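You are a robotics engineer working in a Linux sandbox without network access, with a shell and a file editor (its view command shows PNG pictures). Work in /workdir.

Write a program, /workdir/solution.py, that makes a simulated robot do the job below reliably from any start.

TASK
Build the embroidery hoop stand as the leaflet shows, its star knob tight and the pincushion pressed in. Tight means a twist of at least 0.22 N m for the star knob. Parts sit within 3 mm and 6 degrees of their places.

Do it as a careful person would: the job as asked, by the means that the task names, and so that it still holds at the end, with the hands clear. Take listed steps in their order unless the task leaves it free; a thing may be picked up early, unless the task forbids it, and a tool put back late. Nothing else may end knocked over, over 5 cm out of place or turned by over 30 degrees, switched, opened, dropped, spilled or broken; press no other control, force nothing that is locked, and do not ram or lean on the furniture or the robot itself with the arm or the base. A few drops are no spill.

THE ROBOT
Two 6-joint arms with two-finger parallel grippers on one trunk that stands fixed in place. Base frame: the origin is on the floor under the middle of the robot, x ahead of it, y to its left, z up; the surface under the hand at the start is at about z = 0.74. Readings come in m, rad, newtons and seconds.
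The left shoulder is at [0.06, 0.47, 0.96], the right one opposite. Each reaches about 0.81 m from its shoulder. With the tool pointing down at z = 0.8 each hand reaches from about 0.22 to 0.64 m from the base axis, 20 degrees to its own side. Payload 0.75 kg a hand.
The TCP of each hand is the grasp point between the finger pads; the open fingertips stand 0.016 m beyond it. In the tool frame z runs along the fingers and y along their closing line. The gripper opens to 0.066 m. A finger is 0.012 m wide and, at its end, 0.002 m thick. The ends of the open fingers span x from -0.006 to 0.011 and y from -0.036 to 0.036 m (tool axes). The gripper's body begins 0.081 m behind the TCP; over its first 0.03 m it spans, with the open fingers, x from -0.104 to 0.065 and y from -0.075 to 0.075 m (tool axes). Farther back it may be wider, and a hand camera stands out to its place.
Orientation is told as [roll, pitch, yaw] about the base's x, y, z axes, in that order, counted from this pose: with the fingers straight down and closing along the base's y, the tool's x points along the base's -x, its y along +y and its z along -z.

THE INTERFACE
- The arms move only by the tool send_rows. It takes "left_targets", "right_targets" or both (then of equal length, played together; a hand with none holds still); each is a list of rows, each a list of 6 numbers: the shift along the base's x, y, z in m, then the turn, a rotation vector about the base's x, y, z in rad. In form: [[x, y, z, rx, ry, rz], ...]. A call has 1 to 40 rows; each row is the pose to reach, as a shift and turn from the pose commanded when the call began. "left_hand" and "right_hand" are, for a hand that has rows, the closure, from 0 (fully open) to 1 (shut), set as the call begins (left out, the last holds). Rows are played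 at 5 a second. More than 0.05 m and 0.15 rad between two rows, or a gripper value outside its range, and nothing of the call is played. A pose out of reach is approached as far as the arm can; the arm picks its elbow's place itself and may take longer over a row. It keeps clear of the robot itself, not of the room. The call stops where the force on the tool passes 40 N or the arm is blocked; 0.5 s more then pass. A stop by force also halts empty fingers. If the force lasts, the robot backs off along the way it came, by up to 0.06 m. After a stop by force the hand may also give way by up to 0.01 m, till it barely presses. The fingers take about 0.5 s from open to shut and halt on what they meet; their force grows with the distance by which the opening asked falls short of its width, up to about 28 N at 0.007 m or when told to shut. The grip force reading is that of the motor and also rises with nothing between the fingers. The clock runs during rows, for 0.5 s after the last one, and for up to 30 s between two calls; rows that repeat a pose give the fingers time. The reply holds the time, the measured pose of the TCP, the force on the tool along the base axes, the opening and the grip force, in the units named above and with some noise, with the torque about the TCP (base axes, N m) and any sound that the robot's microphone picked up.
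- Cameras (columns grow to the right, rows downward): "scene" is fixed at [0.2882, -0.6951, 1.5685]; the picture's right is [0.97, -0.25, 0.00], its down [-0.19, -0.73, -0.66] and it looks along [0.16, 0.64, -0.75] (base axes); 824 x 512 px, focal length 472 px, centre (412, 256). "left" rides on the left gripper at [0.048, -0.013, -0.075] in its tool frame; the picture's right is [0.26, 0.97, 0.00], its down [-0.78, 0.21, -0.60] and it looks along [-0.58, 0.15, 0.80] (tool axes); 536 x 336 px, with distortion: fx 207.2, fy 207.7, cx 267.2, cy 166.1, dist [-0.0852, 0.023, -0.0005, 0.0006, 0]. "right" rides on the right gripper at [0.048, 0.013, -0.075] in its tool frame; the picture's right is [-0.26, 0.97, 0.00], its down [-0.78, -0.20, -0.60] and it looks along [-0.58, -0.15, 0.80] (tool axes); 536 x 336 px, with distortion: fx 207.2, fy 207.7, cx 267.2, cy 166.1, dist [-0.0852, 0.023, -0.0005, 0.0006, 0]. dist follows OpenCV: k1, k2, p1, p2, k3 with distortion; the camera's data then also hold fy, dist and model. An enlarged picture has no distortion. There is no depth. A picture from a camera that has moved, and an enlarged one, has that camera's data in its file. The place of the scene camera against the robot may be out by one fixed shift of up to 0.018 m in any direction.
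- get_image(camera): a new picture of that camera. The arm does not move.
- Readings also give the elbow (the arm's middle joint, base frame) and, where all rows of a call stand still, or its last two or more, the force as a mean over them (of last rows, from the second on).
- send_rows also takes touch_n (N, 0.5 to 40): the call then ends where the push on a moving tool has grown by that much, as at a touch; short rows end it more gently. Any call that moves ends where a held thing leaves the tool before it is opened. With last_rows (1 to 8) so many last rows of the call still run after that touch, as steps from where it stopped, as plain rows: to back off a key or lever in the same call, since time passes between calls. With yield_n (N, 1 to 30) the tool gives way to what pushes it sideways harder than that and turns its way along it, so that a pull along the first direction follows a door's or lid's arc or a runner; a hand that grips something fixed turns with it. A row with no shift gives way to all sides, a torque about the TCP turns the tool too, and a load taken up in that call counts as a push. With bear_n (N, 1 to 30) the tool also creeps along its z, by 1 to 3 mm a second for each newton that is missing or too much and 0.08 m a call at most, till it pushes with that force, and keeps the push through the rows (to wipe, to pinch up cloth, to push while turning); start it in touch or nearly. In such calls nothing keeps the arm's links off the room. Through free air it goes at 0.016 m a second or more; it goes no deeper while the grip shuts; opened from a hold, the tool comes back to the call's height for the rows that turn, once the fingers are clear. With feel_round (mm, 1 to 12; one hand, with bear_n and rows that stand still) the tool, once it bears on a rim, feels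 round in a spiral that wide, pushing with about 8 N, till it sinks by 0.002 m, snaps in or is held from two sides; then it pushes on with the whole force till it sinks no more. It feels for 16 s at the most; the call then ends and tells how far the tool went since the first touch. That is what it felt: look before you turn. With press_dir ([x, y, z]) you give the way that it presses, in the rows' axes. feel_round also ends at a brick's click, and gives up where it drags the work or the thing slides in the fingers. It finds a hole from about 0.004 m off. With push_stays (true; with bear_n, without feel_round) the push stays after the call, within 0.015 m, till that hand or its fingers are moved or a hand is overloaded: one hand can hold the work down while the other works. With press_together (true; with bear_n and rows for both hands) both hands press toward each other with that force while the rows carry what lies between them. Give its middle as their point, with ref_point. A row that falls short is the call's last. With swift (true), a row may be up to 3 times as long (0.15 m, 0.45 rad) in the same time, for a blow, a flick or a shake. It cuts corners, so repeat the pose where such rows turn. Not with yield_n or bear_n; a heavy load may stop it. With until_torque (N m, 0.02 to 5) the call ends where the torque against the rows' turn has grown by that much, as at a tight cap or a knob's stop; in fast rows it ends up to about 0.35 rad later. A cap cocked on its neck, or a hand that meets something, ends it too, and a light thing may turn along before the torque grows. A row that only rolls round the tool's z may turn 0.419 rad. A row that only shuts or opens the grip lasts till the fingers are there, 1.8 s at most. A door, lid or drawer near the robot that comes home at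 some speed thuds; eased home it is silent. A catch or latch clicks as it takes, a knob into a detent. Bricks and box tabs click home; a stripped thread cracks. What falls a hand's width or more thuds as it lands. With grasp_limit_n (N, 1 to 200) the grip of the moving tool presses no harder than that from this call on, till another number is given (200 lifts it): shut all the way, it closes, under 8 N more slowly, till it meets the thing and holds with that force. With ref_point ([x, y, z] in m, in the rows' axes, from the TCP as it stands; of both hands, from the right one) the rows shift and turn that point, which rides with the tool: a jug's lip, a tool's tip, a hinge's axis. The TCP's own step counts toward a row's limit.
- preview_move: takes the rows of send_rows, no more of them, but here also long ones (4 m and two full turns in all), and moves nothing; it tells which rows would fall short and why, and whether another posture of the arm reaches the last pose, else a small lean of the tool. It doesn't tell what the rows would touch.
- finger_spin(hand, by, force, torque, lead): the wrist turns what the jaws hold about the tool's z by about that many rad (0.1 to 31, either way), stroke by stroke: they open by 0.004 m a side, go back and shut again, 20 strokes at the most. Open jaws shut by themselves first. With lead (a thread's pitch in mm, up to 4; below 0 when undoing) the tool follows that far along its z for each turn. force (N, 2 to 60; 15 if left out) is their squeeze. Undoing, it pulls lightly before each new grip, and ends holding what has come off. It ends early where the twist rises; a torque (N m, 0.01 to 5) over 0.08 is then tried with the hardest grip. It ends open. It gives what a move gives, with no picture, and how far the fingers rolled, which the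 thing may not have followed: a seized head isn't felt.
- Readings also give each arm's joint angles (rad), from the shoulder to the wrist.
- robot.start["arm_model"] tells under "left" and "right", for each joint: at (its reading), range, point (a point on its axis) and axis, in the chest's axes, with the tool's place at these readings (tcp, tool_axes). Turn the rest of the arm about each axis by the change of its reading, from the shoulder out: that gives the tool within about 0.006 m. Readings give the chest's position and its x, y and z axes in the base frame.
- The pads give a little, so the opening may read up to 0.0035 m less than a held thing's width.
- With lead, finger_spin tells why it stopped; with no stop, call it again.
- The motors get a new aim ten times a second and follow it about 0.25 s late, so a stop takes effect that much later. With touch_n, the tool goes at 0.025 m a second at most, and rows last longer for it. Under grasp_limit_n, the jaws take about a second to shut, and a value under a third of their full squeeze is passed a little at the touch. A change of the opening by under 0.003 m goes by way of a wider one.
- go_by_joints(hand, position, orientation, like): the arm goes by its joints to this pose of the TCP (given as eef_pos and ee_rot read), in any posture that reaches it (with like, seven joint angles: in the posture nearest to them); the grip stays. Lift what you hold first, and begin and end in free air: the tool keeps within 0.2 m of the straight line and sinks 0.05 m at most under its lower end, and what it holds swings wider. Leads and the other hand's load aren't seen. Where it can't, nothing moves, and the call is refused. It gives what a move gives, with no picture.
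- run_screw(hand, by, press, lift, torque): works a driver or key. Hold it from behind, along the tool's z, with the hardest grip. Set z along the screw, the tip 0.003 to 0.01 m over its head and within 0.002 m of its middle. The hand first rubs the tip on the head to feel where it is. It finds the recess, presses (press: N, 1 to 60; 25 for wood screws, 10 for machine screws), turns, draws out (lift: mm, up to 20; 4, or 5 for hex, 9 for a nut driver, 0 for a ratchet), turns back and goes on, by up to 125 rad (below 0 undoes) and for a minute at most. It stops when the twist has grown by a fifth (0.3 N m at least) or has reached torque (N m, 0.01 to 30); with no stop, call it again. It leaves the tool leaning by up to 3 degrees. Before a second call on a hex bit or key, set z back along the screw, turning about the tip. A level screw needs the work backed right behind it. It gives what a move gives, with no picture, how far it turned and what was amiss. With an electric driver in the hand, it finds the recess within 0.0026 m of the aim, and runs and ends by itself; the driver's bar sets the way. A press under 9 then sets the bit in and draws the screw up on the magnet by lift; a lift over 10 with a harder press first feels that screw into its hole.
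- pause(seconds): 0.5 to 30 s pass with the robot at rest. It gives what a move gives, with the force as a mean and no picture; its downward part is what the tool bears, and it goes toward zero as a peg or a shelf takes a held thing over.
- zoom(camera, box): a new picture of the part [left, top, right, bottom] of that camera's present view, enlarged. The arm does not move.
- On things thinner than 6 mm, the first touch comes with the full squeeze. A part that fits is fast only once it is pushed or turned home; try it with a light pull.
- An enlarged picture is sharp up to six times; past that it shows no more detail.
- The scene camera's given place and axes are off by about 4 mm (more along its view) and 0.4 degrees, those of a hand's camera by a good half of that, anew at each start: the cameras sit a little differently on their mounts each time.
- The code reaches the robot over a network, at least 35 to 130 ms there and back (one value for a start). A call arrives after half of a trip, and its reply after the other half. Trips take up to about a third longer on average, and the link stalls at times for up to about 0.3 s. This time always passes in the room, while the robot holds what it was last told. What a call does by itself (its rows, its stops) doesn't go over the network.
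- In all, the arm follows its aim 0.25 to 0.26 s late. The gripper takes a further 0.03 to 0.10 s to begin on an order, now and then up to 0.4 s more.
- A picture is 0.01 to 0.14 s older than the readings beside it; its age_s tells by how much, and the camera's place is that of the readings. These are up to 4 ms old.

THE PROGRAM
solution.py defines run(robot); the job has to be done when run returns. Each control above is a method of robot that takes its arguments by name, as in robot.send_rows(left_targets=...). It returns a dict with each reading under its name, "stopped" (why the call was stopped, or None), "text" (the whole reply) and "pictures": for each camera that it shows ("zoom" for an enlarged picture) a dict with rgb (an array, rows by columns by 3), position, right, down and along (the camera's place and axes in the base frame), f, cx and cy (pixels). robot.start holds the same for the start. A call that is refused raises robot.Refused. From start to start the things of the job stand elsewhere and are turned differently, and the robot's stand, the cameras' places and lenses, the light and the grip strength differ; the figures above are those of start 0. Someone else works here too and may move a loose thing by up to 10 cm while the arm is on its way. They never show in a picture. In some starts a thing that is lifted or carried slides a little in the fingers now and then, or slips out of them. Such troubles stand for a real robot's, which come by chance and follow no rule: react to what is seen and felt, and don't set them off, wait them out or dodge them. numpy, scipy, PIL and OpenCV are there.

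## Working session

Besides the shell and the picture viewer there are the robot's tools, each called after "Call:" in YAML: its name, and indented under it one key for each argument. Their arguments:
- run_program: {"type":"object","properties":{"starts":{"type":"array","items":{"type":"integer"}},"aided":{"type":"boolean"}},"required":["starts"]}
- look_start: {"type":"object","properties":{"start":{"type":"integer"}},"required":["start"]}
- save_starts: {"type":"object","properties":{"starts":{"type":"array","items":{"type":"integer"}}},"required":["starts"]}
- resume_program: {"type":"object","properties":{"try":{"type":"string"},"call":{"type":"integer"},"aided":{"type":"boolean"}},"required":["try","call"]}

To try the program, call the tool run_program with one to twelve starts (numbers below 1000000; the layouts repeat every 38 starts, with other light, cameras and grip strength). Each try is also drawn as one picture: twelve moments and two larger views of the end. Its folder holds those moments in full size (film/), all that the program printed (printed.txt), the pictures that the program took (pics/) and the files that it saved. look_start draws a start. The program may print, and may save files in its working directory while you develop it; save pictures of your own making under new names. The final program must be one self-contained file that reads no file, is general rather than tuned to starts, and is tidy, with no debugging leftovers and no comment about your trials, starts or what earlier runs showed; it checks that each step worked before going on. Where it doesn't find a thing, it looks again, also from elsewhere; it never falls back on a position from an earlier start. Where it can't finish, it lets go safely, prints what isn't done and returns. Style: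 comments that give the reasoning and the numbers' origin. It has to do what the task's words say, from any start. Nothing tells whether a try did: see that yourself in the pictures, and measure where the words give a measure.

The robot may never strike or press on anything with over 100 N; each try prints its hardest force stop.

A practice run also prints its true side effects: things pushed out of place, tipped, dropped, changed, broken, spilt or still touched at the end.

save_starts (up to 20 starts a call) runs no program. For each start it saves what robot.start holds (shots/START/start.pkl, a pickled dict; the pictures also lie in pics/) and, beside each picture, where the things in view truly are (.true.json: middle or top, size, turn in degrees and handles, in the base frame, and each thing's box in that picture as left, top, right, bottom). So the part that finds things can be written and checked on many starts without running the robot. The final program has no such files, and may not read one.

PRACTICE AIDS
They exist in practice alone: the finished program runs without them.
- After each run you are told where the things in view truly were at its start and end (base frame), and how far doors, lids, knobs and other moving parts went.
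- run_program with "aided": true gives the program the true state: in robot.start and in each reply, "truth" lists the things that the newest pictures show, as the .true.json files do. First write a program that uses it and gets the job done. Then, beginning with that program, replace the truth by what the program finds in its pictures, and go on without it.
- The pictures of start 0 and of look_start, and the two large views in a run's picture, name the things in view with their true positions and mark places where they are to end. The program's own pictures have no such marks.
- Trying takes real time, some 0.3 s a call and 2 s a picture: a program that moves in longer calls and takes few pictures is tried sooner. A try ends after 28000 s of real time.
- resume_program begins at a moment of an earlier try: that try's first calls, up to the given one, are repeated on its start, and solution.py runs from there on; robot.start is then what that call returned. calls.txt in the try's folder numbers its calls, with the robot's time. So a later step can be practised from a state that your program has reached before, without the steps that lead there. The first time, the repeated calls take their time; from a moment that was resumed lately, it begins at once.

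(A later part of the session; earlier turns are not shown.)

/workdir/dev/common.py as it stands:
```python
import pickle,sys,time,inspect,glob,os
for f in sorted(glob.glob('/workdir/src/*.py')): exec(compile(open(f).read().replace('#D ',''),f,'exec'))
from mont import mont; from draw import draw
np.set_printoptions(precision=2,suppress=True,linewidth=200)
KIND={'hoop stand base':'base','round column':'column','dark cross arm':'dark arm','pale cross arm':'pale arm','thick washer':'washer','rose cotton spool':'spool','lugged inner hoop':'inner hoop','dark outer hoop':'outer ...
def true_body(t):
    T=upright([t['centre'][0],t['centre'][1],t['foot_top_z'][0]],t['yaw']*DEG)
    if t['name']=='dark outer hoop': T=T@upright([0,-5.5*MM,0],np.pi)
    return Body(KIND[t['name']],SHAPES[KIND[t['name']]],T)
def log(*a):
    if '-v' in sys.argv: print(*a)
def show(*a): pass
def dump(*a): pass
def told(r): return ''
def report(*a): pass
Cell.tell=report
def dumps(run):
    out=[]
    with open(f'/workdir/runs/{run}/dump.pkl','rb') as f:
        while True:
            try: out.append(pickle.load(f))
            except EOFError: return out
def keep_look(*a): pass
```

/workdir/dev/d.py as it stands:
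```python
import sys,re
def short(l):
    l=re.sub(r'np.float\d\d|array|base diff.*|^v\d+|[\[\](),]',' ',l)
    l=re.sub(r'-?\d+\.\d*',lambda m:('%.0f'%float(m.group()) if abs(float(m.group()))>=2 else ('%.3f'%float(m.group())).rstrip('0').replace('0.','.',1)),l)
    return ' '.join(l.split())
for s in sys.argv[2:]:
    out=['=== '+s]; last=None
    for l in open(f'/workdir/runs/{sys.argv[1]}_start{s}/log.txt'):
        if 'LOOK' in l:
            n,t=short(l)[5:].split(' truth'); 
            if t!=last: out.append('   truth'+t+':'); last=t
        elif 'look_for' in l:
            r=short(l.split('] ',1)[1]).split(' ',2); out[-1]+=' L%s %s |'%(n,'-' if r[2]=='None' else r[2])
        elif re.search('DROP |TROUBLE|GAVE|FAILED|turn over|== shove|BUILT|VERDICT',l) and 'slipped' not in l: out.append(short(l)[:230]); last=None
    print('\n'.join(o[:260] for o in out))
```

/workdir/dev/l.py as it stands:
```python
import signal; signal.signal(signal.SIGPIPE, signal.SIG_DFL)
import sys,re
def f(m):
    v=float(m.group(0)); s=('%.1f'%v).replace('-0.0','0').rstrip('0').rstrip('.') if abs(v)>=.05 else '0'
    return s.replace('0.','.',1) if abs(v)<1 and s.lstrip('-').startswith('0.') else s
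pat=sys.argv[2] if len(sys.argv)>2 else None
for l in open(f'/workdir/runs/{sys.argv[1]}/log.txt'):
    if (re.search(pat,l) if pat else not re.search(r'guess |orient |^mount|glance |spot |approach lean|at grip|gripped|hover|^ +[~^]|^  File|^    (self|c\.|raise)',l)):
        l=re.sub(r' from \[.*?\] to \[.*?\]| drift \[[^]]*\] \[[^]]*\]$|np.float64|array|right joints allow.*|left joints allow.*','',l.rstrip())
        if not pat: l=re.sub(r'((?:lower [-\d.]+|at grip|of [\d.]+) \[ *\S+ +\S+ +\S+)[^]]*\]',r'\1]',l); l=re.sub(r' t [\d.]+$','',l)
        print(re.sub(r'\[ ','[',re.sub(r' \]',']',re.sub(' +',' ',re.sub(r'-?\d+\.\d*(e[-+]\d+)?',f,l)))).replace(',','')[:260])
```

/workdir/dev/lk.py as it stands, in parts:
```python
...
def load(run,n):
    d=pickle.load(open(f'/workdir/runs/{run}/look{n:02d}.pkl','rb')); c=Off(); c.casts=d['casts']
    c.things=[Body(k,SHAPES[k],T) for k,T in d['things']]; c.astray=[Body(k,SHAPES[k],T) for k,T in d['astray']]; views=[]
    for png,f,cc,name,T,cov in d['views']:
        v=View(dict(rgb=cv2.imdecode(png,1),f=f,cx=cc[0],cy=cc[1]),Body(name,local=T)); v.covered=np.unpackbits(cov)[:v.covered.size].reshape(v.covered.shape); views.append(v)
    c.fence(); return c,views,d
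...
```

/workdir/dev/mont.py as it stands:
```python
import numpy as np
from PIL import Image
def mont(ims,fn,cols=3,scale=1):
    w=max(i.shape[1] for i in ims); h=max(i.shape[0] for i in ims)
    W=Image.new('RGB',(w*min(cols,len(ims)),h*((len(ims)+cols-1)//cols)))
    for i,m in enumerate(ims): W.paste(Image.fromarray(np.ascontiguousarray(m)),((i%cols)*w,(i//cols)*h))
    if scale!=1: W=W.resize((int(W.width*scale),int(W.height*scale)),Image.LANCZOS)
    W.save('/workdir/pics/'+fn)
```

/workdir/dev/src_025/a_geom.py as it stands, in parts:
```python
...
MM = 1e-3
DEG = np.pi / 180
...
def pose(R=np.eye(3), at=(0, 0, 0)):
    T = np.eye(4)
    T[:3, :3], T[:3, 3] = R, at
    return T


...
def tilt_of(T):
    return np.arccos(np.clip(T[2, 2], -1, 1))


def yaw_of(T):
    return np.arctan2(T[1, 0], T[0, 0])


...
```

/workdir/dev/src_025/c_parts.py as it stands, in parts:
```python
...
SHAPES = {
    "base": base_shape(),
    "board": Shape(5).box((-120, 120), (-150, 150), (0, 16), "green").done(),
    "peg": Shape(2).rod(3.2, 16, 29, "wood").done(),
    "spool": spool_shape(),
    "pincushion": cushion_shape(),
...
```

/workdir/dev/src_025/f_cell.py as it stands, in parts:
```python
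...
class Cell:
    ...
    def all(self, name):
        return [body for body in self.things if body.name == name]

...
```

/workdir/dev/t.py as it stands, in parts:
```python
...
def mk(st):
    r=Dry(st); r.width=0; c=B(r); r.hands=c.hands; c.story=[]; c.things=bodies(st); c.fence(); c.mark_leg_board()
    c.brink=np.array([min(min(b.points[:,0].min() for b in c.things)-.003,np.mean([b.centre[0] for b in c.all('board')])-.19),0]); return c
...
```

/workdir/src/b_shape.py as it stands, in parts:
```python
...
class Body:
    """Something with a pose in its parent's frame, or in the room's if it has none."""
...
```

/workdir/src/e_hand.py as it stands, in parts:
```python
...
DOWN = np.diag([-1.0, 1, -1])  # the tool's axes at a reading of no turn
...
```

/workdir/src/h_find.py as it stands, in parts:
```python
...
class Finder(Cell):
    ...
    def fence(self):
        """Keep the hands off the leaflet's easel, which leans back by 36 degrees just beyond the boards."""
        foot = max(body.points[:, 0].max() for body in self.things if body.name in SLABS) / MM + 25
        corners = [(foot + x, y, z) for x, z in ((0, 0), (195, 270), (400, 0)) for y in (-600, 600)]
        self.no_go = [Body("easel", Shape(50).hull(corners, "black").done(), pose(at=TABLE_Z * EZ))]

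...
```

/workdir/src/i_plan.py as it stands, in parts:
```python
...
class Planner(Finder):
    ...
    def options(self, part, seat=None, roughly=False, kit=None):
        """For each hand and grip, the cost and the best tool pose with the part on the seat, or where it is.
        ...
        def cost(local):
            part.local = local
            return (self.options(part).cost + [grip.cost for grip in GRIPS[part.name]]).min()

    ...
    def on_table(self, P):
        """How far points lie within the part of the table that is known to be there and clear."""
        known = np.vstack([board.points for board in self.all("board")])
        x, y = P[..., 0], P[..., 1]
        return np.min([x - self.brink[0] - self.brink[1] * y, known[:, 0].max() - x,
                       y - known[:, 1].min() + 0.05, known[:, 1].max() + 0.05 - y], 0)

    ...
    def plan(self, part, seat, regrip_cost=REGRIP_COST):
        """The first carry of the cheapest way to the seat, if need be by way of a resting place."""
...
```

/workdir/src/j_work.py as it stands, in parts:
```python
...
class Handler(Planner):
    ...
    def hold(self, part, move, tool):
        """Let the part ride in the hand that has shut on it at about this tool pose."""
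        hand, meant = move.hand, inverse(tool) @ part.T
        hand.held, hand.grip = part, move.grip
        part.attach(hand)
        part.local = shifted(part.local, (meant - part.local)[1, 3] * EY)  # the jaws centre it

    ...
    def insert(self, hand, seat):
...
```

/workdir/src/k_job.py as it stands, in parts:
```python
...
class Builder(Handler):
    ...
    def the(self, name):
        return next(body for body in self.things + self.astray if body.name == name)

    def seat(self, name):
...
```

```bash
cd /workdir; python dev/d.py 026 38 42 44 48 51 40 | cut -c1-220 | head -150
```

```text
=== 38
   truth .367 .402 .757 25: L1 374 425 757 .713 26 |
   truth .55 -.191 .763 0: L2 555 -172 762 .912 .125 |
   truth .519 -.191 .763 0: L3 524 -171 763 .904 .157 |
   truth .518 -.189 .763 0: L4 523 -170 763 .905 .261 |
   truth .519 -.19 .763 0: L5 524 -171 763 .907 .17 |
   truth .518 -.191 .763 0: L6 523 -172 763 .868 .192 |
   truth .519 -.191 .763 0: L7 524 -172 763 .861 .384 |
   truth .518 -.19 .763 0: L8 523 -171 762 .9 .067 |
   truth .52 -.191 .763 0: L9 525 -171 763 .906 .12 |
   truth .519 -.192 .763 0: L10 524 -173 763 .895 .131 |
   truth .519 -.189 .763 0: L11 524 -170 763 .892 .081 |
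   truth .519 -.191 .763 0: L12 524 -172 763 .894 .19 |
   truth .517 -.191 .763 0: L13 523 -172 763 .883 .056 |
   truth .518 -.19 .763 0: L14 523 -171 763 .901 .024 |
   truth .519 -.189 .763 0: L15 524 -170 763 .903 .254 |
   truth .518 -.191 .763 0: L16 523 -172 763 .905 .045 |
   truth .519 -.19 .763 0: L17 524 -171 763 .905 .219 |
   truth .519 -.191 .763 0: L18 524 -172 763 .904 .207 |
   truth .52 -.188 .763 0: L19 525 -169 763 .897 .253 |
   truth .517 -.19 .763 0: L20 522 -171 763 .895 .278 |
   truth .518 -.191 .763 0: L21 523 -172 763 .897 .035 |
   truth .518 -.189 .763 0: L22 523 -170 763 .902 .209 |
   truth .519 -.188 .763 0: L23 524 -169 763 .903 .371 |
   truth .519 -.191 .763 0: L24 524 -172 763 .9 .094 | L25 524 -172 763 .899 .107 |
GAVE UP Lost "the step 'dark arm' keeps failing" 'dark arm'
=== 42
   truth .557 .29 .764 0: L1 577 297 762 .595 .891 |
   truth .424 .203 .763 0: L2 445 210 763 .681 .572 |
TROUBLE the base is not where it was t 228
   truth .421 -.072 .785 0: L3 438 -87 789 .656 .197 |
TROUBLE the pincushion does not go on t 502
TROUBLE the pincushion does not go on t 676
TROUBLE the pincushion is not where it was t 701
   truth .338 -.169 .759 40: L4 354 -183 760 .639 38 |
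TROUBLE the pincushion is not where it was t 908
   truth .344 -.029 .776 0: L5 363 -41 776 .618 4 |
TROUBLE the base is not where it was t 1005
   truth .422 -.075 .785 0: L6 440 -88 787 .536 .106 |
TROUBLE the pincushion is not where it was t 1054
   truth .35 -.014 .785 0: L7 368 -25 787 .714 2 |
TROUBLE the pincushion is not where it was t 1168
   truth .348 -.015 .785 0: L8 365 -29 788 .597 2 |
TROUBLE the spool is not where it was t 1242
   truth .339 -.093 .784 0: L9 357 -90 786 .435 1.142 | L10 358 -92 784 .477 1.743 | L11 357 -91 785 .47 .966 | L12 358 -91 785 .496 1.063 | L13 357 -91 784 .482 .989 | L14 - | L15 - | L16 - | L17 - | L18 - | L19 - | L20
TROUBLE the pincushion is not where it was t 1718
   truth .346 -.18 .759 40: L21 362 -193 760 .633 37 |
TROUBLE the fingers do not get round the pincushion t 1785
   truth .346 -.18 .759 40: L22 362 -193 760 .607 38 |
TROUBLE the fingers do not get round the pincushion t 1846
   truth .346 -.18 .759 40: L23 362 -193 760 .611 38 |
TROUBLE the pincushion does not go on t 1976
TROUBLE the base is not where it was t 2166
   truth .417 -.083 .785 0: L24 435 -96 787 .581 .081 |
GAVE UP Lost "the step 'pincushion' keeps failing" 'pincushion'
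=== 44
   truth .344 -.156 .752 49: L1 - | L2 590 -536 752 .436 88 | L3 - | L4 487 -629 879 .502 124 | L5 - | L6 - | L7 - | L8 343 -158 752 .656 52 | L9 342 -159 752 .707 47 |
DROP spool 14/19 .54 -.18 .88 t 460
   truth .52 -.213 .769 90: L10 519 -215 769 .717 91 | L11 519 -215 769 .734 90 |
DROP leg 10/16 .42 -.02 .96 t 1377
   truth .42 .002 .771 90: L12 419 .3 770 .657 89 | L13 418 -.08 773 .63 87 |
DROP inner hoop 9/13 .52 .15 .93 t 1538
   truth .535 .114 .813 59: L14 532 112 814 .708 59 | L15 532 112 814 .721 59 |
TROUBLE the leg is not where it was t 1652
   truth .505 .076 .851 13: L16 503 74 851 .701 13 |
DROP outer hoop 18/35 .53 -.15 .93 t 1815
   truth .536 -.152 .763 0: L17 535 -154 763 .789 .174 | L18 535 -154 763 .881 .089 |
BUILT
VERDICT 13 colum .6; dark .5 yaw -3 tilt 0; pale .5 yaw -3 tilt 0; washe .9; spool .2; inner .5 yaw -3 tilt 0; outer 1.; leg 3 yaw 0 tilt 180; leg 4 BAD; leg 3; leg 3; knob .5; pincu .8
=== 48
   truth .335 -.374 .758 51: L1 345 -358 758 .666 50 |
   truth .325 -.12 .76 90: L2 335 -104 760 .717 90 | L3 335 -103 760 .779 90 |
DROP pale arm 14/16 .42 .06 .87 t 535
   truth .416 .042 .822 44: L4 424 60 823 .688 44 | L5 425 59 823 .755 45 |
DROP leg 26/34 .41 -.04 .96 t 1240
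   truth .378 -.091 .753 80: L6 388 -75 753 .71 100 | L7 388 -74 753 .668 80 |
DROP inner hoop 11/13 .45 .08 .92 t 1427
   truth .442 .056 .805 30: L8 452 72 806 .766 30 | L9 452 72 806 .758 30 |
DROP outer hoop 5/15 .57 -.25 .93 t 1611
   truth .559 -.26 .763 0 .564 -.265 .763 0: L10 575 -248 762 .89 .378 |
   truth .564 -.265 .763 0: L11 575 -248 762 .764 .38 |
BUILT
VERDICT 13 colum .5 yaw 0 tilt 180; dark 1. yaw -2 tilt 0; pale 1. yaw -4 tilt 0; washe 1.; spool 1.4; inner 1. yaw -2 tilt 0; outer 2 yaw 4 tilt 0; leg 3; leg 4 BAD; leg 2; leg 3; knob 1.; pincu .8
=== 51
   truth .435 -.155 .791 0: L1 420 -157 791 .776 .13 |
   truth .357 -.375 .751 42: L2 341 -377 751 .788 43 |
DROP dark arm 44/44 .38 .02 .85 t 395
   truth .397 .019 .814 20: L3 381 17 815 .827 20 | L4 381 17 815 .801 20 |
DROP leg 54/54 .33 .04 .89 t 1092
TROUBLE the leg is not where it was t 1098
TROUBLE the left arm does not get there t 1188
DROP inner hoop 12/14 .41 .04 .92 t 1412
   truth .432 .042 .805 30: L5 417 39 805 .771 30 | L6 417 39 806 .769 30 |
TROUBLE the leg is not where it was t 1534
   truth .184 .022 .073 2: L7 - |
   truth .185 .022 .073 3: L8 - |
   truth .186 .022 .073 3 .187 .022 .073 5: L9 - |
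   truth .186 .021 .073 2: L10 - |
   truth .186 .022 .073 2 .187 .021 .073 4: L11 - |
   truth .188 .021 .073 4: L12 454 -91 772 .504 82 |
   truth .188 .023 .073 5: L13 - |
   truth .188 .022 .073 3: L14 - |
   truth .188 .023 .073 3 .188 .021 .073 3: L15 - |
   truth .188 .021 .073 3 .188 .023 .073 2: L16 - |
   truth .19 .022 .073 5 .19 .021 .073 5: L17 - |
GAVE UP Lost 'the leg is nowhere to be seen' 'inner hoop'
=== 40
DROP pincushion 19/27 .48 -.18 .88 t 264
   truth .455 -.301 .775 40: L1 - | L2 463 -281 776 .794 41 | L3 463 -280 775 .819 40 |
   truth .415 .24 .763 0: L4 428 263 764 .814 .588 | L5 428 263 764 .817 .357 |
TROUBLE the leg is not where it was t 1162
   truth .494 -.266 .792 16: L6 503 -245 791 .762 16 |
TROUBLE the leg is not where it was t 1311
   truth .493 -.314 .792 12: L7 502 -293 791 .709 12 |
DROP leg 9/28 .49 -.21 .96 t 1420
   truth .734 .011 .747 90: L8 - | L9 - | L10 745 29 751 .503 104 | L11 744 27 752 .759 82 |
GAVE UP Lost 'no hand gets the leg to its place' 'fourth leg'
```

```bash
cd /workdir; python dev/l.py 026_start38 . | grep -v "orient\|guess\|TOLD" | cut -c1-200 | awk '/== shove/{n++} n<3' | grep -v "watch\|peck\|sink\|spot\|approach" | tail -42
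```

```text
 look_for dark arm [.5 -.2 .8] .1 5 (([522.6 -172.1 762.7]) (.9) (0))
v63== carry dark arm cost inf left tilt 80 gates call 724 t 1534.8
== rescue dark arm 21.8 32
== carry dark arm cost 21.8 right tilt 0 call 724 t 1534.8
v64 glance dark arm [80.7 155.5 80.7 155.5] drift [-.1 .1 -.3 0 -.1 0] moved [.2 -.2 0 0 0 -.1]
 at grip [1.6 .9 3.3 -.1 -.8 -.2] open 54
 at grip [-.3 .1 -1.1 -.6 -.2 0] open 54
 gripped 30.8 of 32 [.4 .5 -1 -.5 -.5 .1] t 1558.1
 down [-.8 2 .4] F [-5 -2.2 -.3] w 30.8 t 1565.5
 LOOK 22 truth [([.5 -.2 .8] 0)] base diff [([5.8 20.2 1.9])]
 look_for dark arm [.5 -.2 .8] .1 5 (([523.2  -170.2 762.8]) (.9) (.2))
v65== carry dark arm cost inf left tilt 80 gates call 751 t 1592.9
== rescue dark arm 21.8 32
== carry dark arm cost 21.8 right tilt 0 call 751 t 1592.9
v66 glance dark arm [82.3 155.2 82.3 155.2] drift [0 .1 -.2 0 -.1 0] moved [-.1 -.1 0 0 0 0]
 at grip [.6 .9 2.5 -.4 -.5 -.2] open 54
 at grip [.7 .4 2.9 -.6 -.6 0] open 54
 at grip [-1.6 0 -.7 -.7 0 -.2] open 54
 gripped 30.8 of 32 [-1.1 .4 -.7 -.6 -.1 -.2] t 1619.8
 down [.1 2.9 .9] F [-.2 -1.1 1.2] w 30.8 t 1627.3
 LOOK 23 truth [([.5 -.2 .8] 0)] base diff [([5.8 20.2 1.9])]
 look_for dark arm [.5 -.2 .8] .1 5 (([523.8  -169.1 762.8]) (.9) (.4))
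v67== carry dark arm cost inf left tilt 80 gates call 779 t 1654.8
== rescue dark arm 21.8 32
== carry dark arm cost 21.8 right tilt 0 call 779 t 1654.8
v68 glance dark arm [82 157.2 82 157.2] drift [0 -.1 -.4 0 0 0] moved [.1 .1 0 0 0 0]
 at grip [.9 .9 1.7 .1 -.4 0] open 54
 gripped 31.2 of 32 [.9 1 1.9 .2 -.3 0] t 1676.7
 down [.4 .3 0] F [1.8 -.2 1.1] w 31.2 t 1684.3
 LOOK 24 truth [([.5 -.2 .8] 0)] base diff [([5.8 20.2 1.9])]
 look_for dark arm [.5 -.2 .8] .1 5 (([523.8 -171.8 762.6]) (.9) (.1))
v69== carry dark arm cost inf left tilt 80 gates call 805 t 1711.1
== rescue dark arm 21.8 32
== carry dark arm cost 21.8 right tilt 0 call 805 t 1711.1
v70 glance dark arm [83 158.2 83 158.2] drift [0 0 -.1 0 -.1 0] moved [-.1 -.1 0 0 0 0]
 at grip [.3 -.1 .7 -.1 -.1 -.1] open 54
 gripped 30.9 of 32 [1.3 .8 .7 .1 -.4 -.1] t 1733.1
 down [-.2 -.1 .1] F [.7 .6 1.6] w 30.9 t 1740.6
 LOOK 25 truth [([.5 -.2 .8] 0)] base diff [([5.8 20.2 1.9])]
 look_for dark arm [.5 -.2 .8] .1 5 (([523.8 -172.2 762.7]) (.9) (.1))
v71GAVE UP Lost("the step 'dark arm' keeps failing") ['dark arm']
END 1779.2 calls 835 pics 311 cpu 301 03:27:05 mem 544
```

```bash
cd /workdir/dev; python lk.py 026 38:3 >/dev/null 2>&1; ls -la ../pics/a.png
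```

```text
-rw-r--r-- 1 agent agent 493677 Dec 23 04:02 ../pics/a.png
```

View /workdir/pics/a.png

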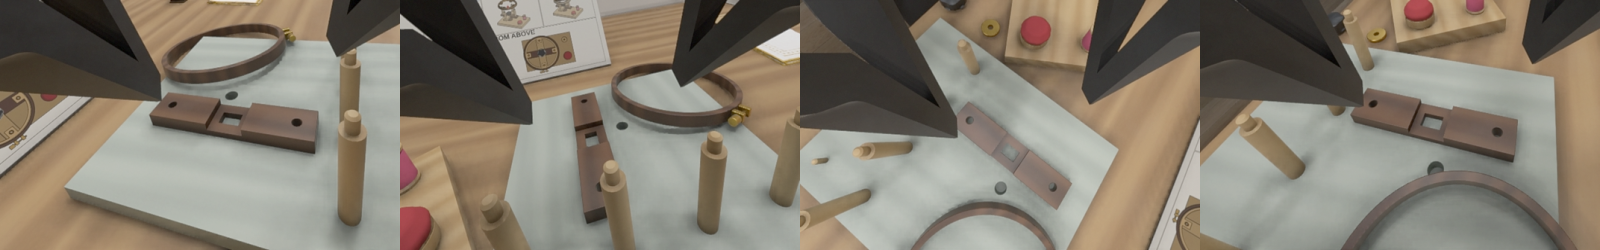

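```bash
cd /workdir; grep -v "orient\|guess\|TOLD" runs/026_start38/log.txt | cut -c1-220 | awk '/== rescue/{n++} n<2' | grep  "==\|STOCK\|slide\|look_for\|brink\|dragged\|TROUB" ; python - <<'E'
import sys; sys.path.insert(0,'/workdir/dev')
from common import *
d=pickle.load(open('/workdir/runs/026_start38/look03.pkl','rb'))
for n,T in d['things']: print(n,(T[:3,3]*1000).round(),'yaw %.0f tilt %.0f'%(yaw_of(T)/DEG,tilt_of(T)/DEG))
E
cat dev/lk4.py; cat dev/t.py
```

```text
brink [302.   5.] views 25 missing [] t 69.4 02:54:22
STOCK pale arm 0.66 [-2.  2.  6.] tilt 27/25
  look_for pale arm [0.37 0.42 0.76] 0.10788470824094919 5 (array([374.23, 424.86, 757.34]), np.float64(0.7128816937231752), np.float64(25.558031728212704))
slide [-0.09  0.01  0.    0.    0.    0.49] cost 9.7 reach [0.55 0.66] ['dark arm']
== carry dark arm cost 3.0 right tilt 30 from [0.4  0.12 0.74] to [ 0.56 -0.12  0.76]  call 63 t 131.9
slide [-0.09  0.01  0.    0.    0.    0.49] cost 5.7 reach [0.55 0.66] []
== drag 0.6244149782640611 left tilt 20 call 76 t 170.9
   dragged [ 5.92  3.9   0.    0.    0.   -0.07] [5.5, -4.8, -1.4]
   dragged [-2.03  0.21  0.    0.    0.    0.61] [1.3, -0.3, 0.3]
== carry spool cost 1.0 right tilt 30 from [ 0.38 -0.25  0.76] to [0.53 0.01 0.76] gates call 88 t 198.0
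== carry pincushion cost 0.2 right tilt 10 from [ 0.4  -0.43  0.74] to [ 0.46 -0.03  0.75] gates call 114 t 241.6
== press 20 0.227388239725131 right tilt 10 call 138 t 284.7
== carry column cost 1.2 right tilt 30 from [ 0.31 -0.31  0.74] to [0.44 0.09 0.76] gates call 153 t 313.5
== carry dark arm cost inf left tilt 80 from [ 0.56 -0.12  0.76] to [0.43 0.09 0.8 ] gates call 187 t 372.8
== rescue dark arm 21.76878050651927 32.0
== carry dark arm cost 21.8 right tilt 15 from [ 0.56 -0.12  0.76] to [ 0.56 -0.17  0.76]  call 187 t 372.8
  look_for dark arm [ 0.56 -0.17  0.76] 0.10788470824094919 5 (array([ 555.38, -171.62,  762.32]), np.float64(0.912393516593603), np.float64(0.12543751750110382))
v25== carry dark arm cost inf left tilt 80 from [ 0.56 -0.17  0.76] to [0.43 0.09 0.8 ] gates call 214 t 433.4
board [ 484. -207.  740.] yaw -90 tilt 0
board [535. 336. 740.] yaw 88 tilt 0
base [452.  58. 740.] yaw -60 tilt 0
outer hoop [ 581. -291.  753.] yaw -64 tilt 10
inner hoop [597. 399. 756.] yaw -64 tilt 0
pincushion [461. -31. 755.] yaw -60 tilt 1
spool [530.   8. 764.] yaw 120 tilt 0
knob [322. -48. 740.] yaw -114 tilt 0
column [433.  88. 764.] yaw -19 tilt 0
leg [ 423. -298.  745.] yaw 90 tilt 0
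leg [ 424. -238.  745.] yaw 90 tilt 0
leg [ 424. -178.  745.] yaw 89 tilt 0
leg [ 424. -118.  745.] yaw 91 tilt 0
washer [395. -50. 740.] yaw 146 tilt 0
pale arm [377. 425. 751.] yaw -85 tilt 26
peg [ 364. -177.  740.] yaw -90 tilt 0
peg [ 363. -297.  740.] yaw -90 tilt 0
"""Plan for the part found in a saved look."""
from t import *
import lk,lk2
def scene(s,n,run='025'):
    o,views,d=lk.load(f'{run}_start{s}',n); b=o.recognise(d['name'],views,lk2.ev(o,views,d))
    c=mk(s%38); c.things=o.things+[b]; c.base=c.all('base')[0]; c.legs=c.all('leg'); c.fence(); return c,b
if __name__=='__main__':
  for a in sys.argv[1:]:
    c,b=scene(*map(int,a.split(':')))
    print(a,b.centre*1000,b.T[:3,2],[(o.name,round(gaps(b.shape,b.T[None],o)[0]/MM,1)) for o in c.standing(b) if gaps(b.shape,b.T[None],o)[0]<.04],'plain',c.options(b).cost.min(),'rough',c.options(b,kit=rough_grips(b.name,0)).cost.min(),'reach',c.options(b,None,True,rough_grips(b.name,0)).cost.min())
    t=time.time(); m=c.plan_roll(b); print('  roll',m.cost,m.seat and (m.seat.T-b.T)[:3,3]/MM,time.time()-t)
from dry import *
def mk(st):
    r=Dry(st); r.width=0; c=B(r); r.hands=c.hands; c.story=[]; c.things=bodies(st); c.fence(); c.mark_leg_board()
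    c.brink=np.array([min(min(b.points[:,0].min() for b in c.things)-.003,np.mean([b.centre[0] for b in c.all('board')])-.19),0]); return c
if __name__=='__main__':
  for st in (3,7):
    c=mk(st); p=c.all('pincushion')[0]; b=c.all('base')[0]
    print(st,p.T[:3,3]*1000,'easel',c.no_go[0].points[:,0].min(),[ (t['name'],t['centre'],t['size']) for t in truth(st) if t['name'] not in KIND])
    print(c.options(p)[0].min(0)); b.local=shifted(b.T,[-.15,0,0]); print(c.options(p)[0].min(0)); c.no_go=[]; print(c.options(p)[0].min(0)); print(c.options(p,roughly=True)[0].min(0))
  c=mk(7); a=c.all('dark arm')[0]; print(a.T[:3,3]*1000,yaw_of(a.T)/DEG,[(o.name,round(gaps(a.shape,a.T[None],o)[0]/MM)) for o in c.things if gaps(a.shape,a.T[None],o)[0]<.05]); print(c.options(a)[0].min(),c.options(a,roughly=True)[0].min()); print(c.plan_shove(a)[2]*1000)
  c=mk(1); a=c.all('pale arm')[0]; print(a.T[:3,3]*1000,yaw_of(a.T)/DEG,[(o.name,round(gaps(a.shape,a.T[None],o)[0]/MM)) for o in c.things if gaps(a.shape,a.T[None],o)[0]<.05]); print(c.options(a)[0].min(),c.options(a,roughly=True)[0].min()); print(c.plan_shove(a)[2]*1000,c.brink)
```

```bash
cd /workdir/dev; cat > q.py <<'E'
from t import *
d=pickle.load(open('/workdir/runs/026_start38/look03.pkl','rb'))
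c=mk(0); c.things=[Body(n,SHAPES[n],T) for n,T in d['things']+d['astray']]; c.base=c.all('base')[0]; c.legs=c.all('leg'); c.fence()
a=c.the('dark arm'); s=c.seat('dark arm'); print(a.T.round(3))
o=c.options(a,s); print(o.cost.min(1), c.options(a,s,True).cost.min(1), c.options(a).cost.min(1))
print(c.plan(a,s).cost)
print([ (round(g.hold[0,3]/MM), round(tilt_of(g.hold@pose(DOWN))/DEG)) for g in o.kit][:40])
E
python q.py; cat dry.py | head -70; sed -n 1,140p ../src/e_hand.py
```

```text
[[-1.   -0.01  0.    0.52]
 [ 0.01 -1.    0.   -0.17]
 [ 0.    0.    1.    0.76]
 [ 0.    0.    0.    1.  ]]
[0.01  inf] [ 0. inf] [ inf 0.11]
inf
[(41, 80), (41, 70), (41, 60), (40, 50), (39, 40), (38, 30), (36, 20), (34, 10), (32, 0), (29, 10), (27, 20), (25, 30), (22, 40), (20, 50), (17, 70), (41, 55), (40, 45), (21, 45), (19, 55), (15, 70), (15, 60), (16, 50), (17, 40), (18, 30), (20, 20), (22, 10), (24, 0), (27, 10), (29, 20), (31, 30), (34, 40), (36, 50), (38, 60), (39, 70), (40, 80), (15, 55), (16, 45), (35, 45), (37, 55), (41, 80)]
"""Kinematic dry run of the job on the true layouts (no physics, no pictures)."""
from top import *
import __main__, common
def bodies(s):
    out=[]
    tr=[t for t in truth(s) if t['name'] in KIND]
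    for t in tr: out.append(true_body(t)); out[-1].t=t; out[-1].merit=1
    if s==16: out.append(Body('board',SHAPES['board'],upright((.49,-.30,TABLE_Z),-np.pi/2))); out[-1].t=dict(tilt=0)
    boards=[b for b in out if b.name=='board']
    for b in out:
        if b.t['tilt']>3:
            best=None; bd=min(boards,key=lambda x:length(x.centre-b.centre)); P=b.shape.points
            for a in np.arange(0,360,3)*DEG:
                R=turn(heading(a)*b.t['tilt']*DEG)@b.T[:3,:3]; Q=P@R.T
                at=np.array(b.t['centre'])-R@b.shape.centre; at[2]=TABLE_Z-Q[:,2].min()
                d=bd.distance(Q+at).min()
                if best is None or d>best[0]: best=d,pose(R,at)
            b.local=best[1]
    return out
class Dry:
    class Refused(Exception): pass
    def __init__(s,start):
        s.start=pickle.load(open(f'/workdir/shots/{start}/start.pkl','rb')); s.r=dict(s.start,stopped=None,text='twist'); s.calls=s.pics=s.t=0
    def T(s,h): return pose(Rotation.from_euler('xyz',s.r[h+'_ee_rot']).as_matrix()@DOWN,s.r[h+'_eef_pos'])
    def send_rows(s,**k):
        s.r=dict(s.r); s.calls+=1
        for h in ('left','right'):
            if h+'_targets' in k:
                rows=np.array(k[h+'_targets']); T=nudged(s.T(h),rows[-1]); s.r['time_s']+=.2*len(rows)+.6
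                s.r[h+'_eef_pos']=T[:3,3]; s.r[h+'_ee_rot']=Rotation.from_matrix(T[:3,:3]@DOWN).as_euler('xyz')
                q=s.hands[h=='right'].joints(T); g=1 if h=='right' else -1; s.r[h+'_joint angles']=[g*q[0],q[1]-.1955,0,q[2]+.1955,g*q[3],q[4],g*q[5]]
                if h+'_hand' in k: s.r[h+'_gripper_width']=OPEN*(1-k[h+'_hand']) if k[h+'_hand']<1 else s.width
        return s.r
    def go_by_joints(s,**k): return s.r
    finger_spin=pause=go_by_joints
Hand.aim=lambda s,q,way=0: s.tool(q)
class B(Builder):
    def glance(s,h,p): s.robot.pics+=1
    def watch(s,p,seat,wide=False,play=0): s.robot.pics+=2; return s.offset(p,seat)
    def shut(s,p,m,T): s.robot.width=m.grip.width; super().shut(p,m,T); s.robot.width=0
    def find_again(s,b): b.local=upright((*b.centre[:2],TABLE_Z),yaw_of(b.T)); s.story.append('SHOVE')
    def insert(s,h,seat): Handler.insert(s,h,seat); h.held.local=inverse(h.T)@nearest_alike(h.held,seat.T,h.held.T)
    def press_in(s,p): super().press_in(p); s.done['pincushion pressed']=p
    def stroke(s,h): h.twist(h.q,2.7,0); h.twist(h.q,2.7,0); return s.offset(s.the('knob'),s.seat('knob tight'))[2]<6.5*MM
    def tighten(s,*a): s.story.append('spin %.1f'%s.plan_spin(a[0]).cost); super().tighten(*a)
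    def face(s,h,p): s.story.append('TURN '+p.name)
    def recover(s,t): s.story.append('TROUBLE %s'%t); raise Lost('x')
    def carry_out(s,p,m):
        if m.hand: s.story.append('%s%s %s%.0f/%.0f'%(p.name[:6],'' if m.seat.parent and s.all('base')[0] in m.seat.chain() else '*',m.hand.name[0].upper(),tilt_of(m.grip.hold@pose(DOWN))/DEG,m.cost))
        return super().carry_out(p,m)
    def plan_slide(s,b,f):
        r=super().plan_slide(b,f); P=carry(r[0][-1].T,np.r_[POST,0]*MM); s.story.append('slide %s %s'%(twist_between(b.T,r[0][-1].T)[[0,1,5]],np.array([length((P-h.shoulder)[:2]) for h in s.hands]))); return r
if __name__=='__main__':
  for st in [int(a) for a in sys.argv[1:] if a!='-v']:
    r=Dry(st); r.width=0; c=B(r); r.hands=c.hands; c.story=[]; c.things=bodies(st); c.fence(); c.mark_leg_board(); t=time.time()
    c.brink=np.array([min(min(b.points[:,0].min() for b in c.things)-.003,np.mean([b.centre[0] for b in c.all('board')])-.19),0])
    try: c.build()
    except Lost as e: c.story.append('LOST '+str(e))
    print(st,'t=%.0f calls %d pics %d cpu %.0f:'%(r.r['time_s'],r.calls,r.pics,time.time()-t),', '.join(c.story),flush=True)
# ---------------------------------------------------------------- one arm

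class Trouble(Exception):
    """A step did not go as meant; the text says how."""


class Moved(Trouble):
    """A thing is not where it was."""

    def __init__(self, body):
        super().__init__(f"the {body.name} is not where it was")
        self.body = body


class Lost(Exception):
    """The job cannot go on; the text says why."""


OPEN = 0.066
TIPS = 16 * MM * EZ  # in the tool's axes
DOWN = np.diag([-1.0, 1, -1])  # the tool's axes at a reading of no turn
SIGHT = unit(np.array([-0.3, 0, 1]))  # a hand camera's line of sight just clear of the fingertips, in tool axes
UPPER_ARM, FOREARM, WRIST = 0.30585, 0.3, 0.1997  # from arm_model
# Joints here are: waist, lean of the upper arm, bend of the elbow, and the wrist's
# roll, pitch and roll. The limits are arm_model's, less room for corrections; the
# pitch keeps clear of zero, where the two rolls would fall in line.
LOWEST = np.array([-2.0, -1.0, 0.39, -2.6, 0.17, -2.95])
HIGHEST = np.array([2.0, 1.405, 2.6, 2.6, 2.12, 2.95])
# Friction makes a moving joint trail its aim by this much (rad, from steps each way).
BAND = np.array([5.5, 12, 8.5, 2, 1.5, 5]) * 1e-3
STIFFNESS = np.array([150, 330, 300, 60, 140, 21])  # N m/rad, from the joints' give under pressing
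ELBOW_CRANK = 0.1955  # rad between the upper arm and the line from shoulder to elbow, from arm_model
SHOULDER, ROLL = np.eye(6)[[1, 5]]
FINE = [1, 3, 4, 5]  # see approach()


def tool_pose(at, bearing, tilt=0.0):
    """The fingers down, then swung by tilt towards the bearing, with the camera on the near side."""
    return pose(turn(EZ * bearing) @ turn(-EY * tilt) @ DOWN, at)


def forearm_axes(waist, lean):
    return Rotation.from_euler("ZY", np.stack([waist, lean], -1)).as_matrix()


class Hand(Body):
    """An arm with its gripper and camera. Its pose is the best guess of where the tool truly is."""

    def __init__(self, robot, side, pair):
        super().__init__(side, PALM, margin=3 * MM)
        self.robot, self.pair = robot, pair
        start = robot.start
        self.shoulder = np.add(start["chest position"], start["arm_model"][side]["point"][1])
        self.fingers = [(k, Body("finger", shape, parent=self, margin=(0.7 + i) * MM))
                        for k, shapes in FINGER_PIECES.items() for i, shape in enumerate(shapes)]
        self.tips = [body for k, body in self.fingers if body.shape is FINGER_PIECES[k][0]]
        self.held = self.grip = None
        self.errors, self.doubt = np.zeros(22), np.eye(22)  # see flaws()
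        self.drift = np.eye(4)  # what the last look showed beyond those errors
        self.command = None
        self.note(start)
        self.told_mount = inverse(self.T) @ camera_pose(start["pictures"][side])
        self.camera = Body(side, local=self.told_mount, parent=self)

    @property
    def pieces(self):
        return [self] + [body for _, body in self.fingers]

    # Kinematics.

    def joints(self, T):
        """The joint angles for one tool pose or a stack of them, elbow up."""
        wrist = T[..., :3, 3] - WRIST * T[..., :3, 2] - self.shoulder
        waist = np.arctan2(wrist[..., 1], wrist[..., 0])
        bend = np.arccos(np.clip((length(wrist) ** 2 - UPPER_ARM ** 2 - FOREARM ** 2)
                                 / (2 * UPPER_ARM * FOREARM), -1, 1))
        lean = np.arctan2(length(wrist[..., :2]), wrist[..., 2]) \
            - np.arctan2(FOREARM * np.sin(bend), UPPER_ARM + FOREARM * np.cos(bend))
        M = forearm_axes(waist, lean + bend).swapaxes(-1, -2) @ T[..., :3, :3]
        return np.stack([waist, lean, bend, np.arctan2(M[..., 1, 2], M[..., 0, 2]),
                         np.arccos(np.clip(M[..., 2, 2], -1, 1)), np.arctan2(M[..., 2, 1], -M[..., 2, 0])], -1)

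    def links(self, q):
        """The places of shoulder, elbow and wrist."""
        upper, fore = (np.sin(a) * heading(q[..., 0]) + np.cos(a) * EZ for a in (q[..., 1:2], q[..., 1:2] + q[..., 2:3]))
        return self.shoulder, self.shoulder + UPPER_ARM * upper, self.shoulder + UPPER_ARM * upper + FOREARM * fore

    def tool(self, q):
        """The tool pose for one set of joint angles or a stack of them."""
        T = np.zeros(q.shape[:-1] + (4, 4)) + np.eye(4)
        T[..., :3, :3] = forearm_axes(q[..., 0], q[..., 1] + q[..., 2]) @ Rotation.from_euler("ZYZ", q[..., 3:]).as_matrix()
        return shifted(T, self.links(q)[2] + WRIST * T[..., :3, 2])

    def jacobian(self, q, pivot=(0, 0, 0)):
        """How each joint shifts and turns a point given in the tool's axes."""
        T = self.tool(q + 1e-5 * np.eye(7)[:, :6]) @ pose(at=pivot)
        return np.array([twist_between(T[6], moved) for moved in T[:6]]).T * 1e5

    def strain(self, T):
        """For a stack of tool poses, a cost that grows towards the joints' limits and the trunk, and is infinite beyond."""
        q = self.joints_for(T)
        room = np.c_[np.minimum(q - LOWEST, HIGHEST - q), np.ones(len(q))]
        near = (room.min(1) > 0) & (T[:, 0, 3] - 0.13 * T[:, 0, 2].clip(0) < 0.31)
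        if near.any():
            P = carry(self.tool(q[near]), gripper_skin(66)[::4, :3])
            room[near, 6] = TRUNK.distance(P.reshape(-1, 3)).reshape(len(P), -1).min(1) - 14 * MM
        cost = np.maximum(1 - room / [0.3, 0.12, 0.45, 0.6, 0.38, 0.2, 0.015], 0) ** 2 @ [1, 2, 2, 1, 2, 2, 3]
        return np.where(room.min(1) > 0, cost, np.inf)

    def raised(self, T, by):
        """Tool poses lifted by so much, and drawn in as far as the reach demands."""
        T = shifted(T, by * EZ)
        for _ in range(6):
            q = self.joints_for(T)
            excess = (UPPER_ARM + FOREARM) * (np.cos(q[..., 2] / 2) - np.cos(LOWEST[2] / 2))
            if excess.max() < 0.5 * MM:
                break
            T[..., :3, 3] -= heading(q[..., 0]) * np.maximum(excess, 0)[..., None]
        return T

    def viewing(self, target, bearing, tilt, distance):
        """The tool pose whose camera has the target in plain sight at this distance."""
        R = tool_pose(0, bearing, tilt)[:3, :3]
        return pose(R, target - R @ (self.camera.local[:3, 3] + distance * SIGHT))

    # From the readings to the true pose.

    def flaws(self, q, errors):
        """The stand's pose, the joints' misreadings at q, and the tool's seat on the wrist.

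        The 22 errors count in their typical sizes. A joint misreads by its zero
        and by its give under the weight that it bears.
        """
        _, lean, bend, roll, pitch, _ = np.moveaxis(q, -1, 0)
        out, up = np.sin(lean + bend), np.cos(lean + bend)
        give = errors[17:] * DEG
        misreading = errors[:6] * 2 * DEG + np.stack([
            0 * out, give[0] * np.sin(lean) + give[1] * out, give[2] * out,
            give[3] * out * np.sin(roll) * np.sin(pitch),
            give[4] * (up * np.sin(pitch) + out * np.cos(roll) * np.cos(pitch)), 0 * out], -1)
```

```bash
cd /workdir
python dev/l.py 026_start42 . | grep -v "orient\|guess\|TOLD\|approach lean" | cut -c1-170 | awk '/TROUBLE the pincushion is not/{n++} n<1' | tail -n +8 | head -110
```

```text
calibrated right {0: 8} rms [.7 .9 1.3 .3 .2 .2]
calibrated left {0: 5 3: 6 6: 7} rms [1.5 2.2 3.3 .4 .4 .3]
calibrated right {0: 8} rms [.8 .8 1.2 .2 .2 .1]
brink [312 5] views 24 missing [] t 63.8 02:55:28
STOCK board .8 [0 -10 0] tilt 0/0; board .8 [0 10 0] tilt 0/0; base .9 [0 -10 2] tilt 0/0; outer hoop .9 [0 -11 0] tilt 0/0; inner hoop .6 [7 3 -7] tilt 0/0; pincushion .
 LOOK 1 truth [([.6 .3 .8] 0)] base diff [([17.4 -13.6 1.9])]
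 look_for inner hoop [.6 .3 .8] .1 4 (([577.5 296.8 762.2]) (.6) (.9))
 LOOK 2 truth [([.4 .2 .8] 0)] base diff [([17.4 -13.6 1.9])]
 look_for dark arm [.5 .2 .8] .1 4 (([445.3 209.7 763]) (.7) (.6))
v2stock taken 02:56:55 rss 108
slide [-.1 0 0 0 0 0] cost 6.2 reach [.7 .6] []
== drag 1.4 right tilt 30 call 77 t 166.1
v3 glance base [82.8 166.4 82.8 166.4] drift [-.1 -.1 -.7 -.1 -.2 0] moved [.1 .1 0 0 0 0]
 at grip [.4 .7 1.1 .1 -.1 -.3] open 34
 gripped 11.8 of 12 [0 .8 .1 .1 -.1 -.1] t 184.2
 dragged [7.4 -5.5 0 0 0 -.6] [6.2 4.8 .1]
 dragged [3.2 -3.8 0 0 0 -1.2] [2.2 -1.9 -.4]
 dragged [3 -3.3 0 0 0 -1.6] [6.3 2.9 -.1]
 dragged [3 -3.1 0 0 0 -1.6] [-.5 -8.3 -.4]
v4 glance base [81 117.7 81 117.7] drift [0 -.2 -1.3 -.2 -.3 0] moved [-.1 .2 0 0 0 .3]
== carry spool cost 0 right tilt 0 gates call 91 t 198.9
v5 glance spool [70.6 153.5 70.6 153.5] drift [-.6 -.4 -1.1 -.5 -.4 0] moved [.7 .5 0 .1 .1 -2.6]
 at grip [.3 .1 1.9 -.1 -.1 -.2] open 48
 gripped 24.3 of 25.5 [1.6 .8 1.7 .1 -.5 -.1] t 209.6
 spot 1.9 [-.2 .2 .1]
v6 watch WIDE off [1 -.7 77.5 .1 -.1 0] sup [.2 .7 .2 .7] slid 1.2 LOW base 42/388
 hover [.5 .9 35.1] F [3.8 6 -.2] w 24.3 t 228.5
v7 ground lost False ((.2) (184))
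v8 ground lost True ((.4) (330.7))
TROUBLE the base is not where it was t 228.5
 LOOK 3 truth [([.4 -.1 .8] 0)] base diff []
 look_for base [.4 -.1 .8] .2 2 (([437.7 -86.8 788.9]) (.7) (.2))
v9== carry spool cost 0 right tilt 0 gates call 126 t 264.9
 spot 1.6 [-.2 .2 .1]
v10 watch WIDE off [-1.1 -2.8 79.8 .1 .1 0] sup [.2 .7 .3 .8] slid 2.2 LOW base 40/314
 hover [1.3 -1.5 35.7] F [.3 -.8 -.4] w 24.3 t 282.5
v11 ground lost False ((.3) (209.3))
v12 watch WIDE off [.5 -18.4 35.9 -1.1 .2 0] sup [.1 .7 .7 .3] slid 14.2
 peck 30 [.7 .3 27.6] F [-.5 -1.3 -1.8] w 24.3 t 287.7
v13 watch off [1.1 .5 28.4 -.1 -.5 0] sup [.1 .7 .7 .4] slid .2
 peck 30 [.9 .5 28] F [-1.7 -.9 -1.4] w 24.3 t 290.6
 wriggle [-3.3 -1.6 23.1] F [-2.1 -.9 -1.6] w 24.3 t 294.9
v14 watch off [-3.5 -.4 23 -.9 .3 0] sup [0 .7 .7 .4] slid .7
 sink 0 [-2.5 .7 15.8] F [2.9 4.2 -.4] w 24.3 t 297.1
 sink 0 [-2.9 2.6 10.9] F [-2.3 -3.6 .7] w 24.3 t 299
 sink wriggle [-3.4 2.6 8.6] F [-4.1 -3.8 -.9] w 24.3 t 303.4
 sink 0 [-3.3 5 3.9] F [-4.2 -3.9 1.9] w 24.3 t 305.1
 sink wriggle [-3 5 3.4] F [.7 .9 2] w 24.3 t 309.5
v15 watch off [-2.3 7.2 4.1 -.6 .2 0] sup [.1 .7 .8 .4] slid 1.4
v16 watch WIDE off [-4 5 .2 -1.4 .7 0] sup [.1 .7 .6 .3] slid 1.5
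v17 watch WIDE off [-5.1 6.7 1.4 -1.2 2.1 0] sup [.1 .7 .7 .3] slid .2
== carry spool cost .1 right tilt 0 gates call 157 t 313
v18 glance spool [39.8 231.3 68.7 73.7] drift [-2 3.2 .9 -.6 .2 .8] moved [2.7 -5.3 0 .2 0 -5.3]
 at grip [.8 .1 1 .1 -.2 -.1] open 48
 gripped 25.1 of 25.5 [1 .3 1.1 .1 -.2 -.1] t 325.7
 spot 1.7 [-.2 .2 .1]
v19 watch WIDE off [-4 -1 80.1 -1 .2 0] sup [.2 .7 .7 .4] slid 4.7
 hover [-.8 -.9 34.4] F [-4 -5.3 -1.1] w 25 t 336.6
v20 watch off [-1 -.8 34.2 -.3 .4 0] sup [.1 .7 .7 .4] slid .3
 peck 30 [.4 -.2 26.9] F [-2.8 -4.3 -1.7] w 25 t 339.5
v21 watch off [.2 .3 27.3 .1 0 0] sup [.1 .7 .7 .4] slid .1
 sink 0 [-.1 .1 19.3] F [-3 -3.1 -.9] w 25 t 341.6
 sink 0 [-.2 .3 11] F [-3.7 -4 -1.5] w 25 t 343.4
 sink 0 [-.6 .7 2.2] F [.4 .5 -.7] w 25 t 345.2
v22 watch WIDE off [-.4 1 -1.4 .2 .4 0] sup [.1 .7 .7 .4] slid .1
== carry pincushion cost .3 right tilt 0 gates call 181 t 348.3
v23 glance pincushion [80.2 85.8 80.2 85.8] drift [.3 .4 -.7 .1 -.8 0] moved [-.6 -.7 0 0 .2 -1.7]
 at grip [.2 .2 .8 -.1 -.1 -.1] open 62
 gripped 38.3 of 39.5 [-.2 .4 .9 0 0 -.2] t 360.8
 spot 2.6 [0 .2 .1]
v24 watch WIDE off [.7 7.7 89 -1.9 .1 0] sup [.7 .8 .5 .4] slid 1.3
 hover [-.9 -.5 14] F [-.9 -1.9 .4] w 38.3 t 381.3
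v25 watch off [-.9 -2.3 11.1 -7.5 .2 0] sup [.6 .8 .6 .4] slid 1.4 LOW spool 41/84
 peck 9.3 [-.2 .1 9.5] F [-4.9 -4.6 3.2] w 38.3 t 386.2
 wriggle [1.4 1.7 9.7] F [.5 .2 1.4] w 38.3 t 390.6
v26 watch off [1.2 2.1 9.1 .8 .4 0] sup [.6 .8 .6 .5] slid .2 LOW spool 38/72
 peck 9.3 [.8 -.4 8.9] F [-4 -5.5 3.7] w 38.3 t 393.7
 wriggle [1.1 -.1 9.1] F [-3.7 -5.3 2.4] w 38.3 t 398.3
 felt [4.8 4 9.2] F [-7.3 -6 10.2] w 38.3 t 416.2

v27 watch off [4.9 4.2 8.8 2.1 0 0] sup [.6 .7 .6 .5] slid .2 LOW spool 39/73
 peck 9.3 [0 .1 8.8] F [-2.9 -4.1 1.5] w 38.3 t 423.1
 wriggle [.2 -.2 8.7] F [.6 -.7 2.6] w 38.3 t 427.5
v28 watch off [-.4 0 8.8 -.1 .6 0] sup [.6 .8 .6 .5] slid .2 LOW spool 39/68
 peck 9.3 [1.4 .2 8.7] F [-.9 .8 3.1] w 38.3 t 430.4
 wriggle [1.1 -.5 8.6] F [-.6 -1.2 2.7] w 38.3 t 434.8
 felt [4.5 2.4 9] F [-5.2 -5.3 9.9] w 38.3 t 452.5
v29 watch off [4.7 2.4 8.8 1.3 -.4 0] sup [.6 .7 .6 .5] slid .3 LOW spool 41/70
 peck 9.3 [.3 .1 8.5] F [.6 -1 2.5] w 38.3 t 459.1
 wriggle [.6 -.3 8.4] F [.2 -.2 3.3] w 38.3 t 463.5
v30 watch off [.5 .1 8.6 .6 .1 0] sup [.6 .7 .6 .5] slid .3 LOW spool 39/67
 peck 9.3 [.4 -.1 8.6] F [.4 -.1 4.1] w 38.3 t 466.4
 wriggle [.4 -.9 8.6] F [-3.5 -4.4 1.2] w 38.3 t 470.8
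 felt [4 1.2 9] F [-4.3 -2.7 8.8] w 38.3 t 488.7
v31 watch off [4.9 6.1 10.6 3.5 -1.2 0] sup [.6 .7 .6 .6] slid 2.4 LOW spool 33/73
v32 watch off [6.5 7.5 20.4 2.8 -1.6 0] sup [.7 .7 .6 .5] slid .1 LOW spool 29/77
 sink 14.3 [5.5 6.3 15.2] F [-4.1 -5 -.6] w 38.3 t 493.9
 peck 9.3 [.1 1.1 10] F [-3 -5 3.7] w 38.3 t 498
 wriggle [.1 -.2 9.8] F [-.3 -.9 5] w 38.3 t 502.5
v33 watch off [.2 0 9.7 1.4 -.1 0] sup [.7 .7 .6 .6] slid .2 LOW spool 34/76
TROUBLE the pincushion does not go on t 502.5
== carry pincushion cost 1.9 right tilt 0 call 246 t 511.3
 down [.9 2.2 .4] F [-2.7 -2.6 .1] w 38.3 t 521.6
== carry pincushion cost .1 right tilt 0 gates call 250 t 525.2
v34 glance pincushion [68.5 83.6 68.5 83.6] drift [.8 1.2 -1 -.4 .5 0] moved [-1.1 -2.1 0 .1 -.1 -2.7]
 at grip [.5 .4 .7 .1 -.2 -.1] open 62
 gripped 38.3 of 39.5 [.6 .1 .9 0 -.2 0] t 535.8
 spot 2.5 [.1 .2 .1]
v35 watch WIDE off [.3 2.5 93.9 .6 .9 0] sup [.3 .8 .5 .5] slid 3.2 LOW spool 20/48
 hover [.4 -.7 15.1] F [-.9 -1.7 -1.3] w 38.3 t 550.8
```

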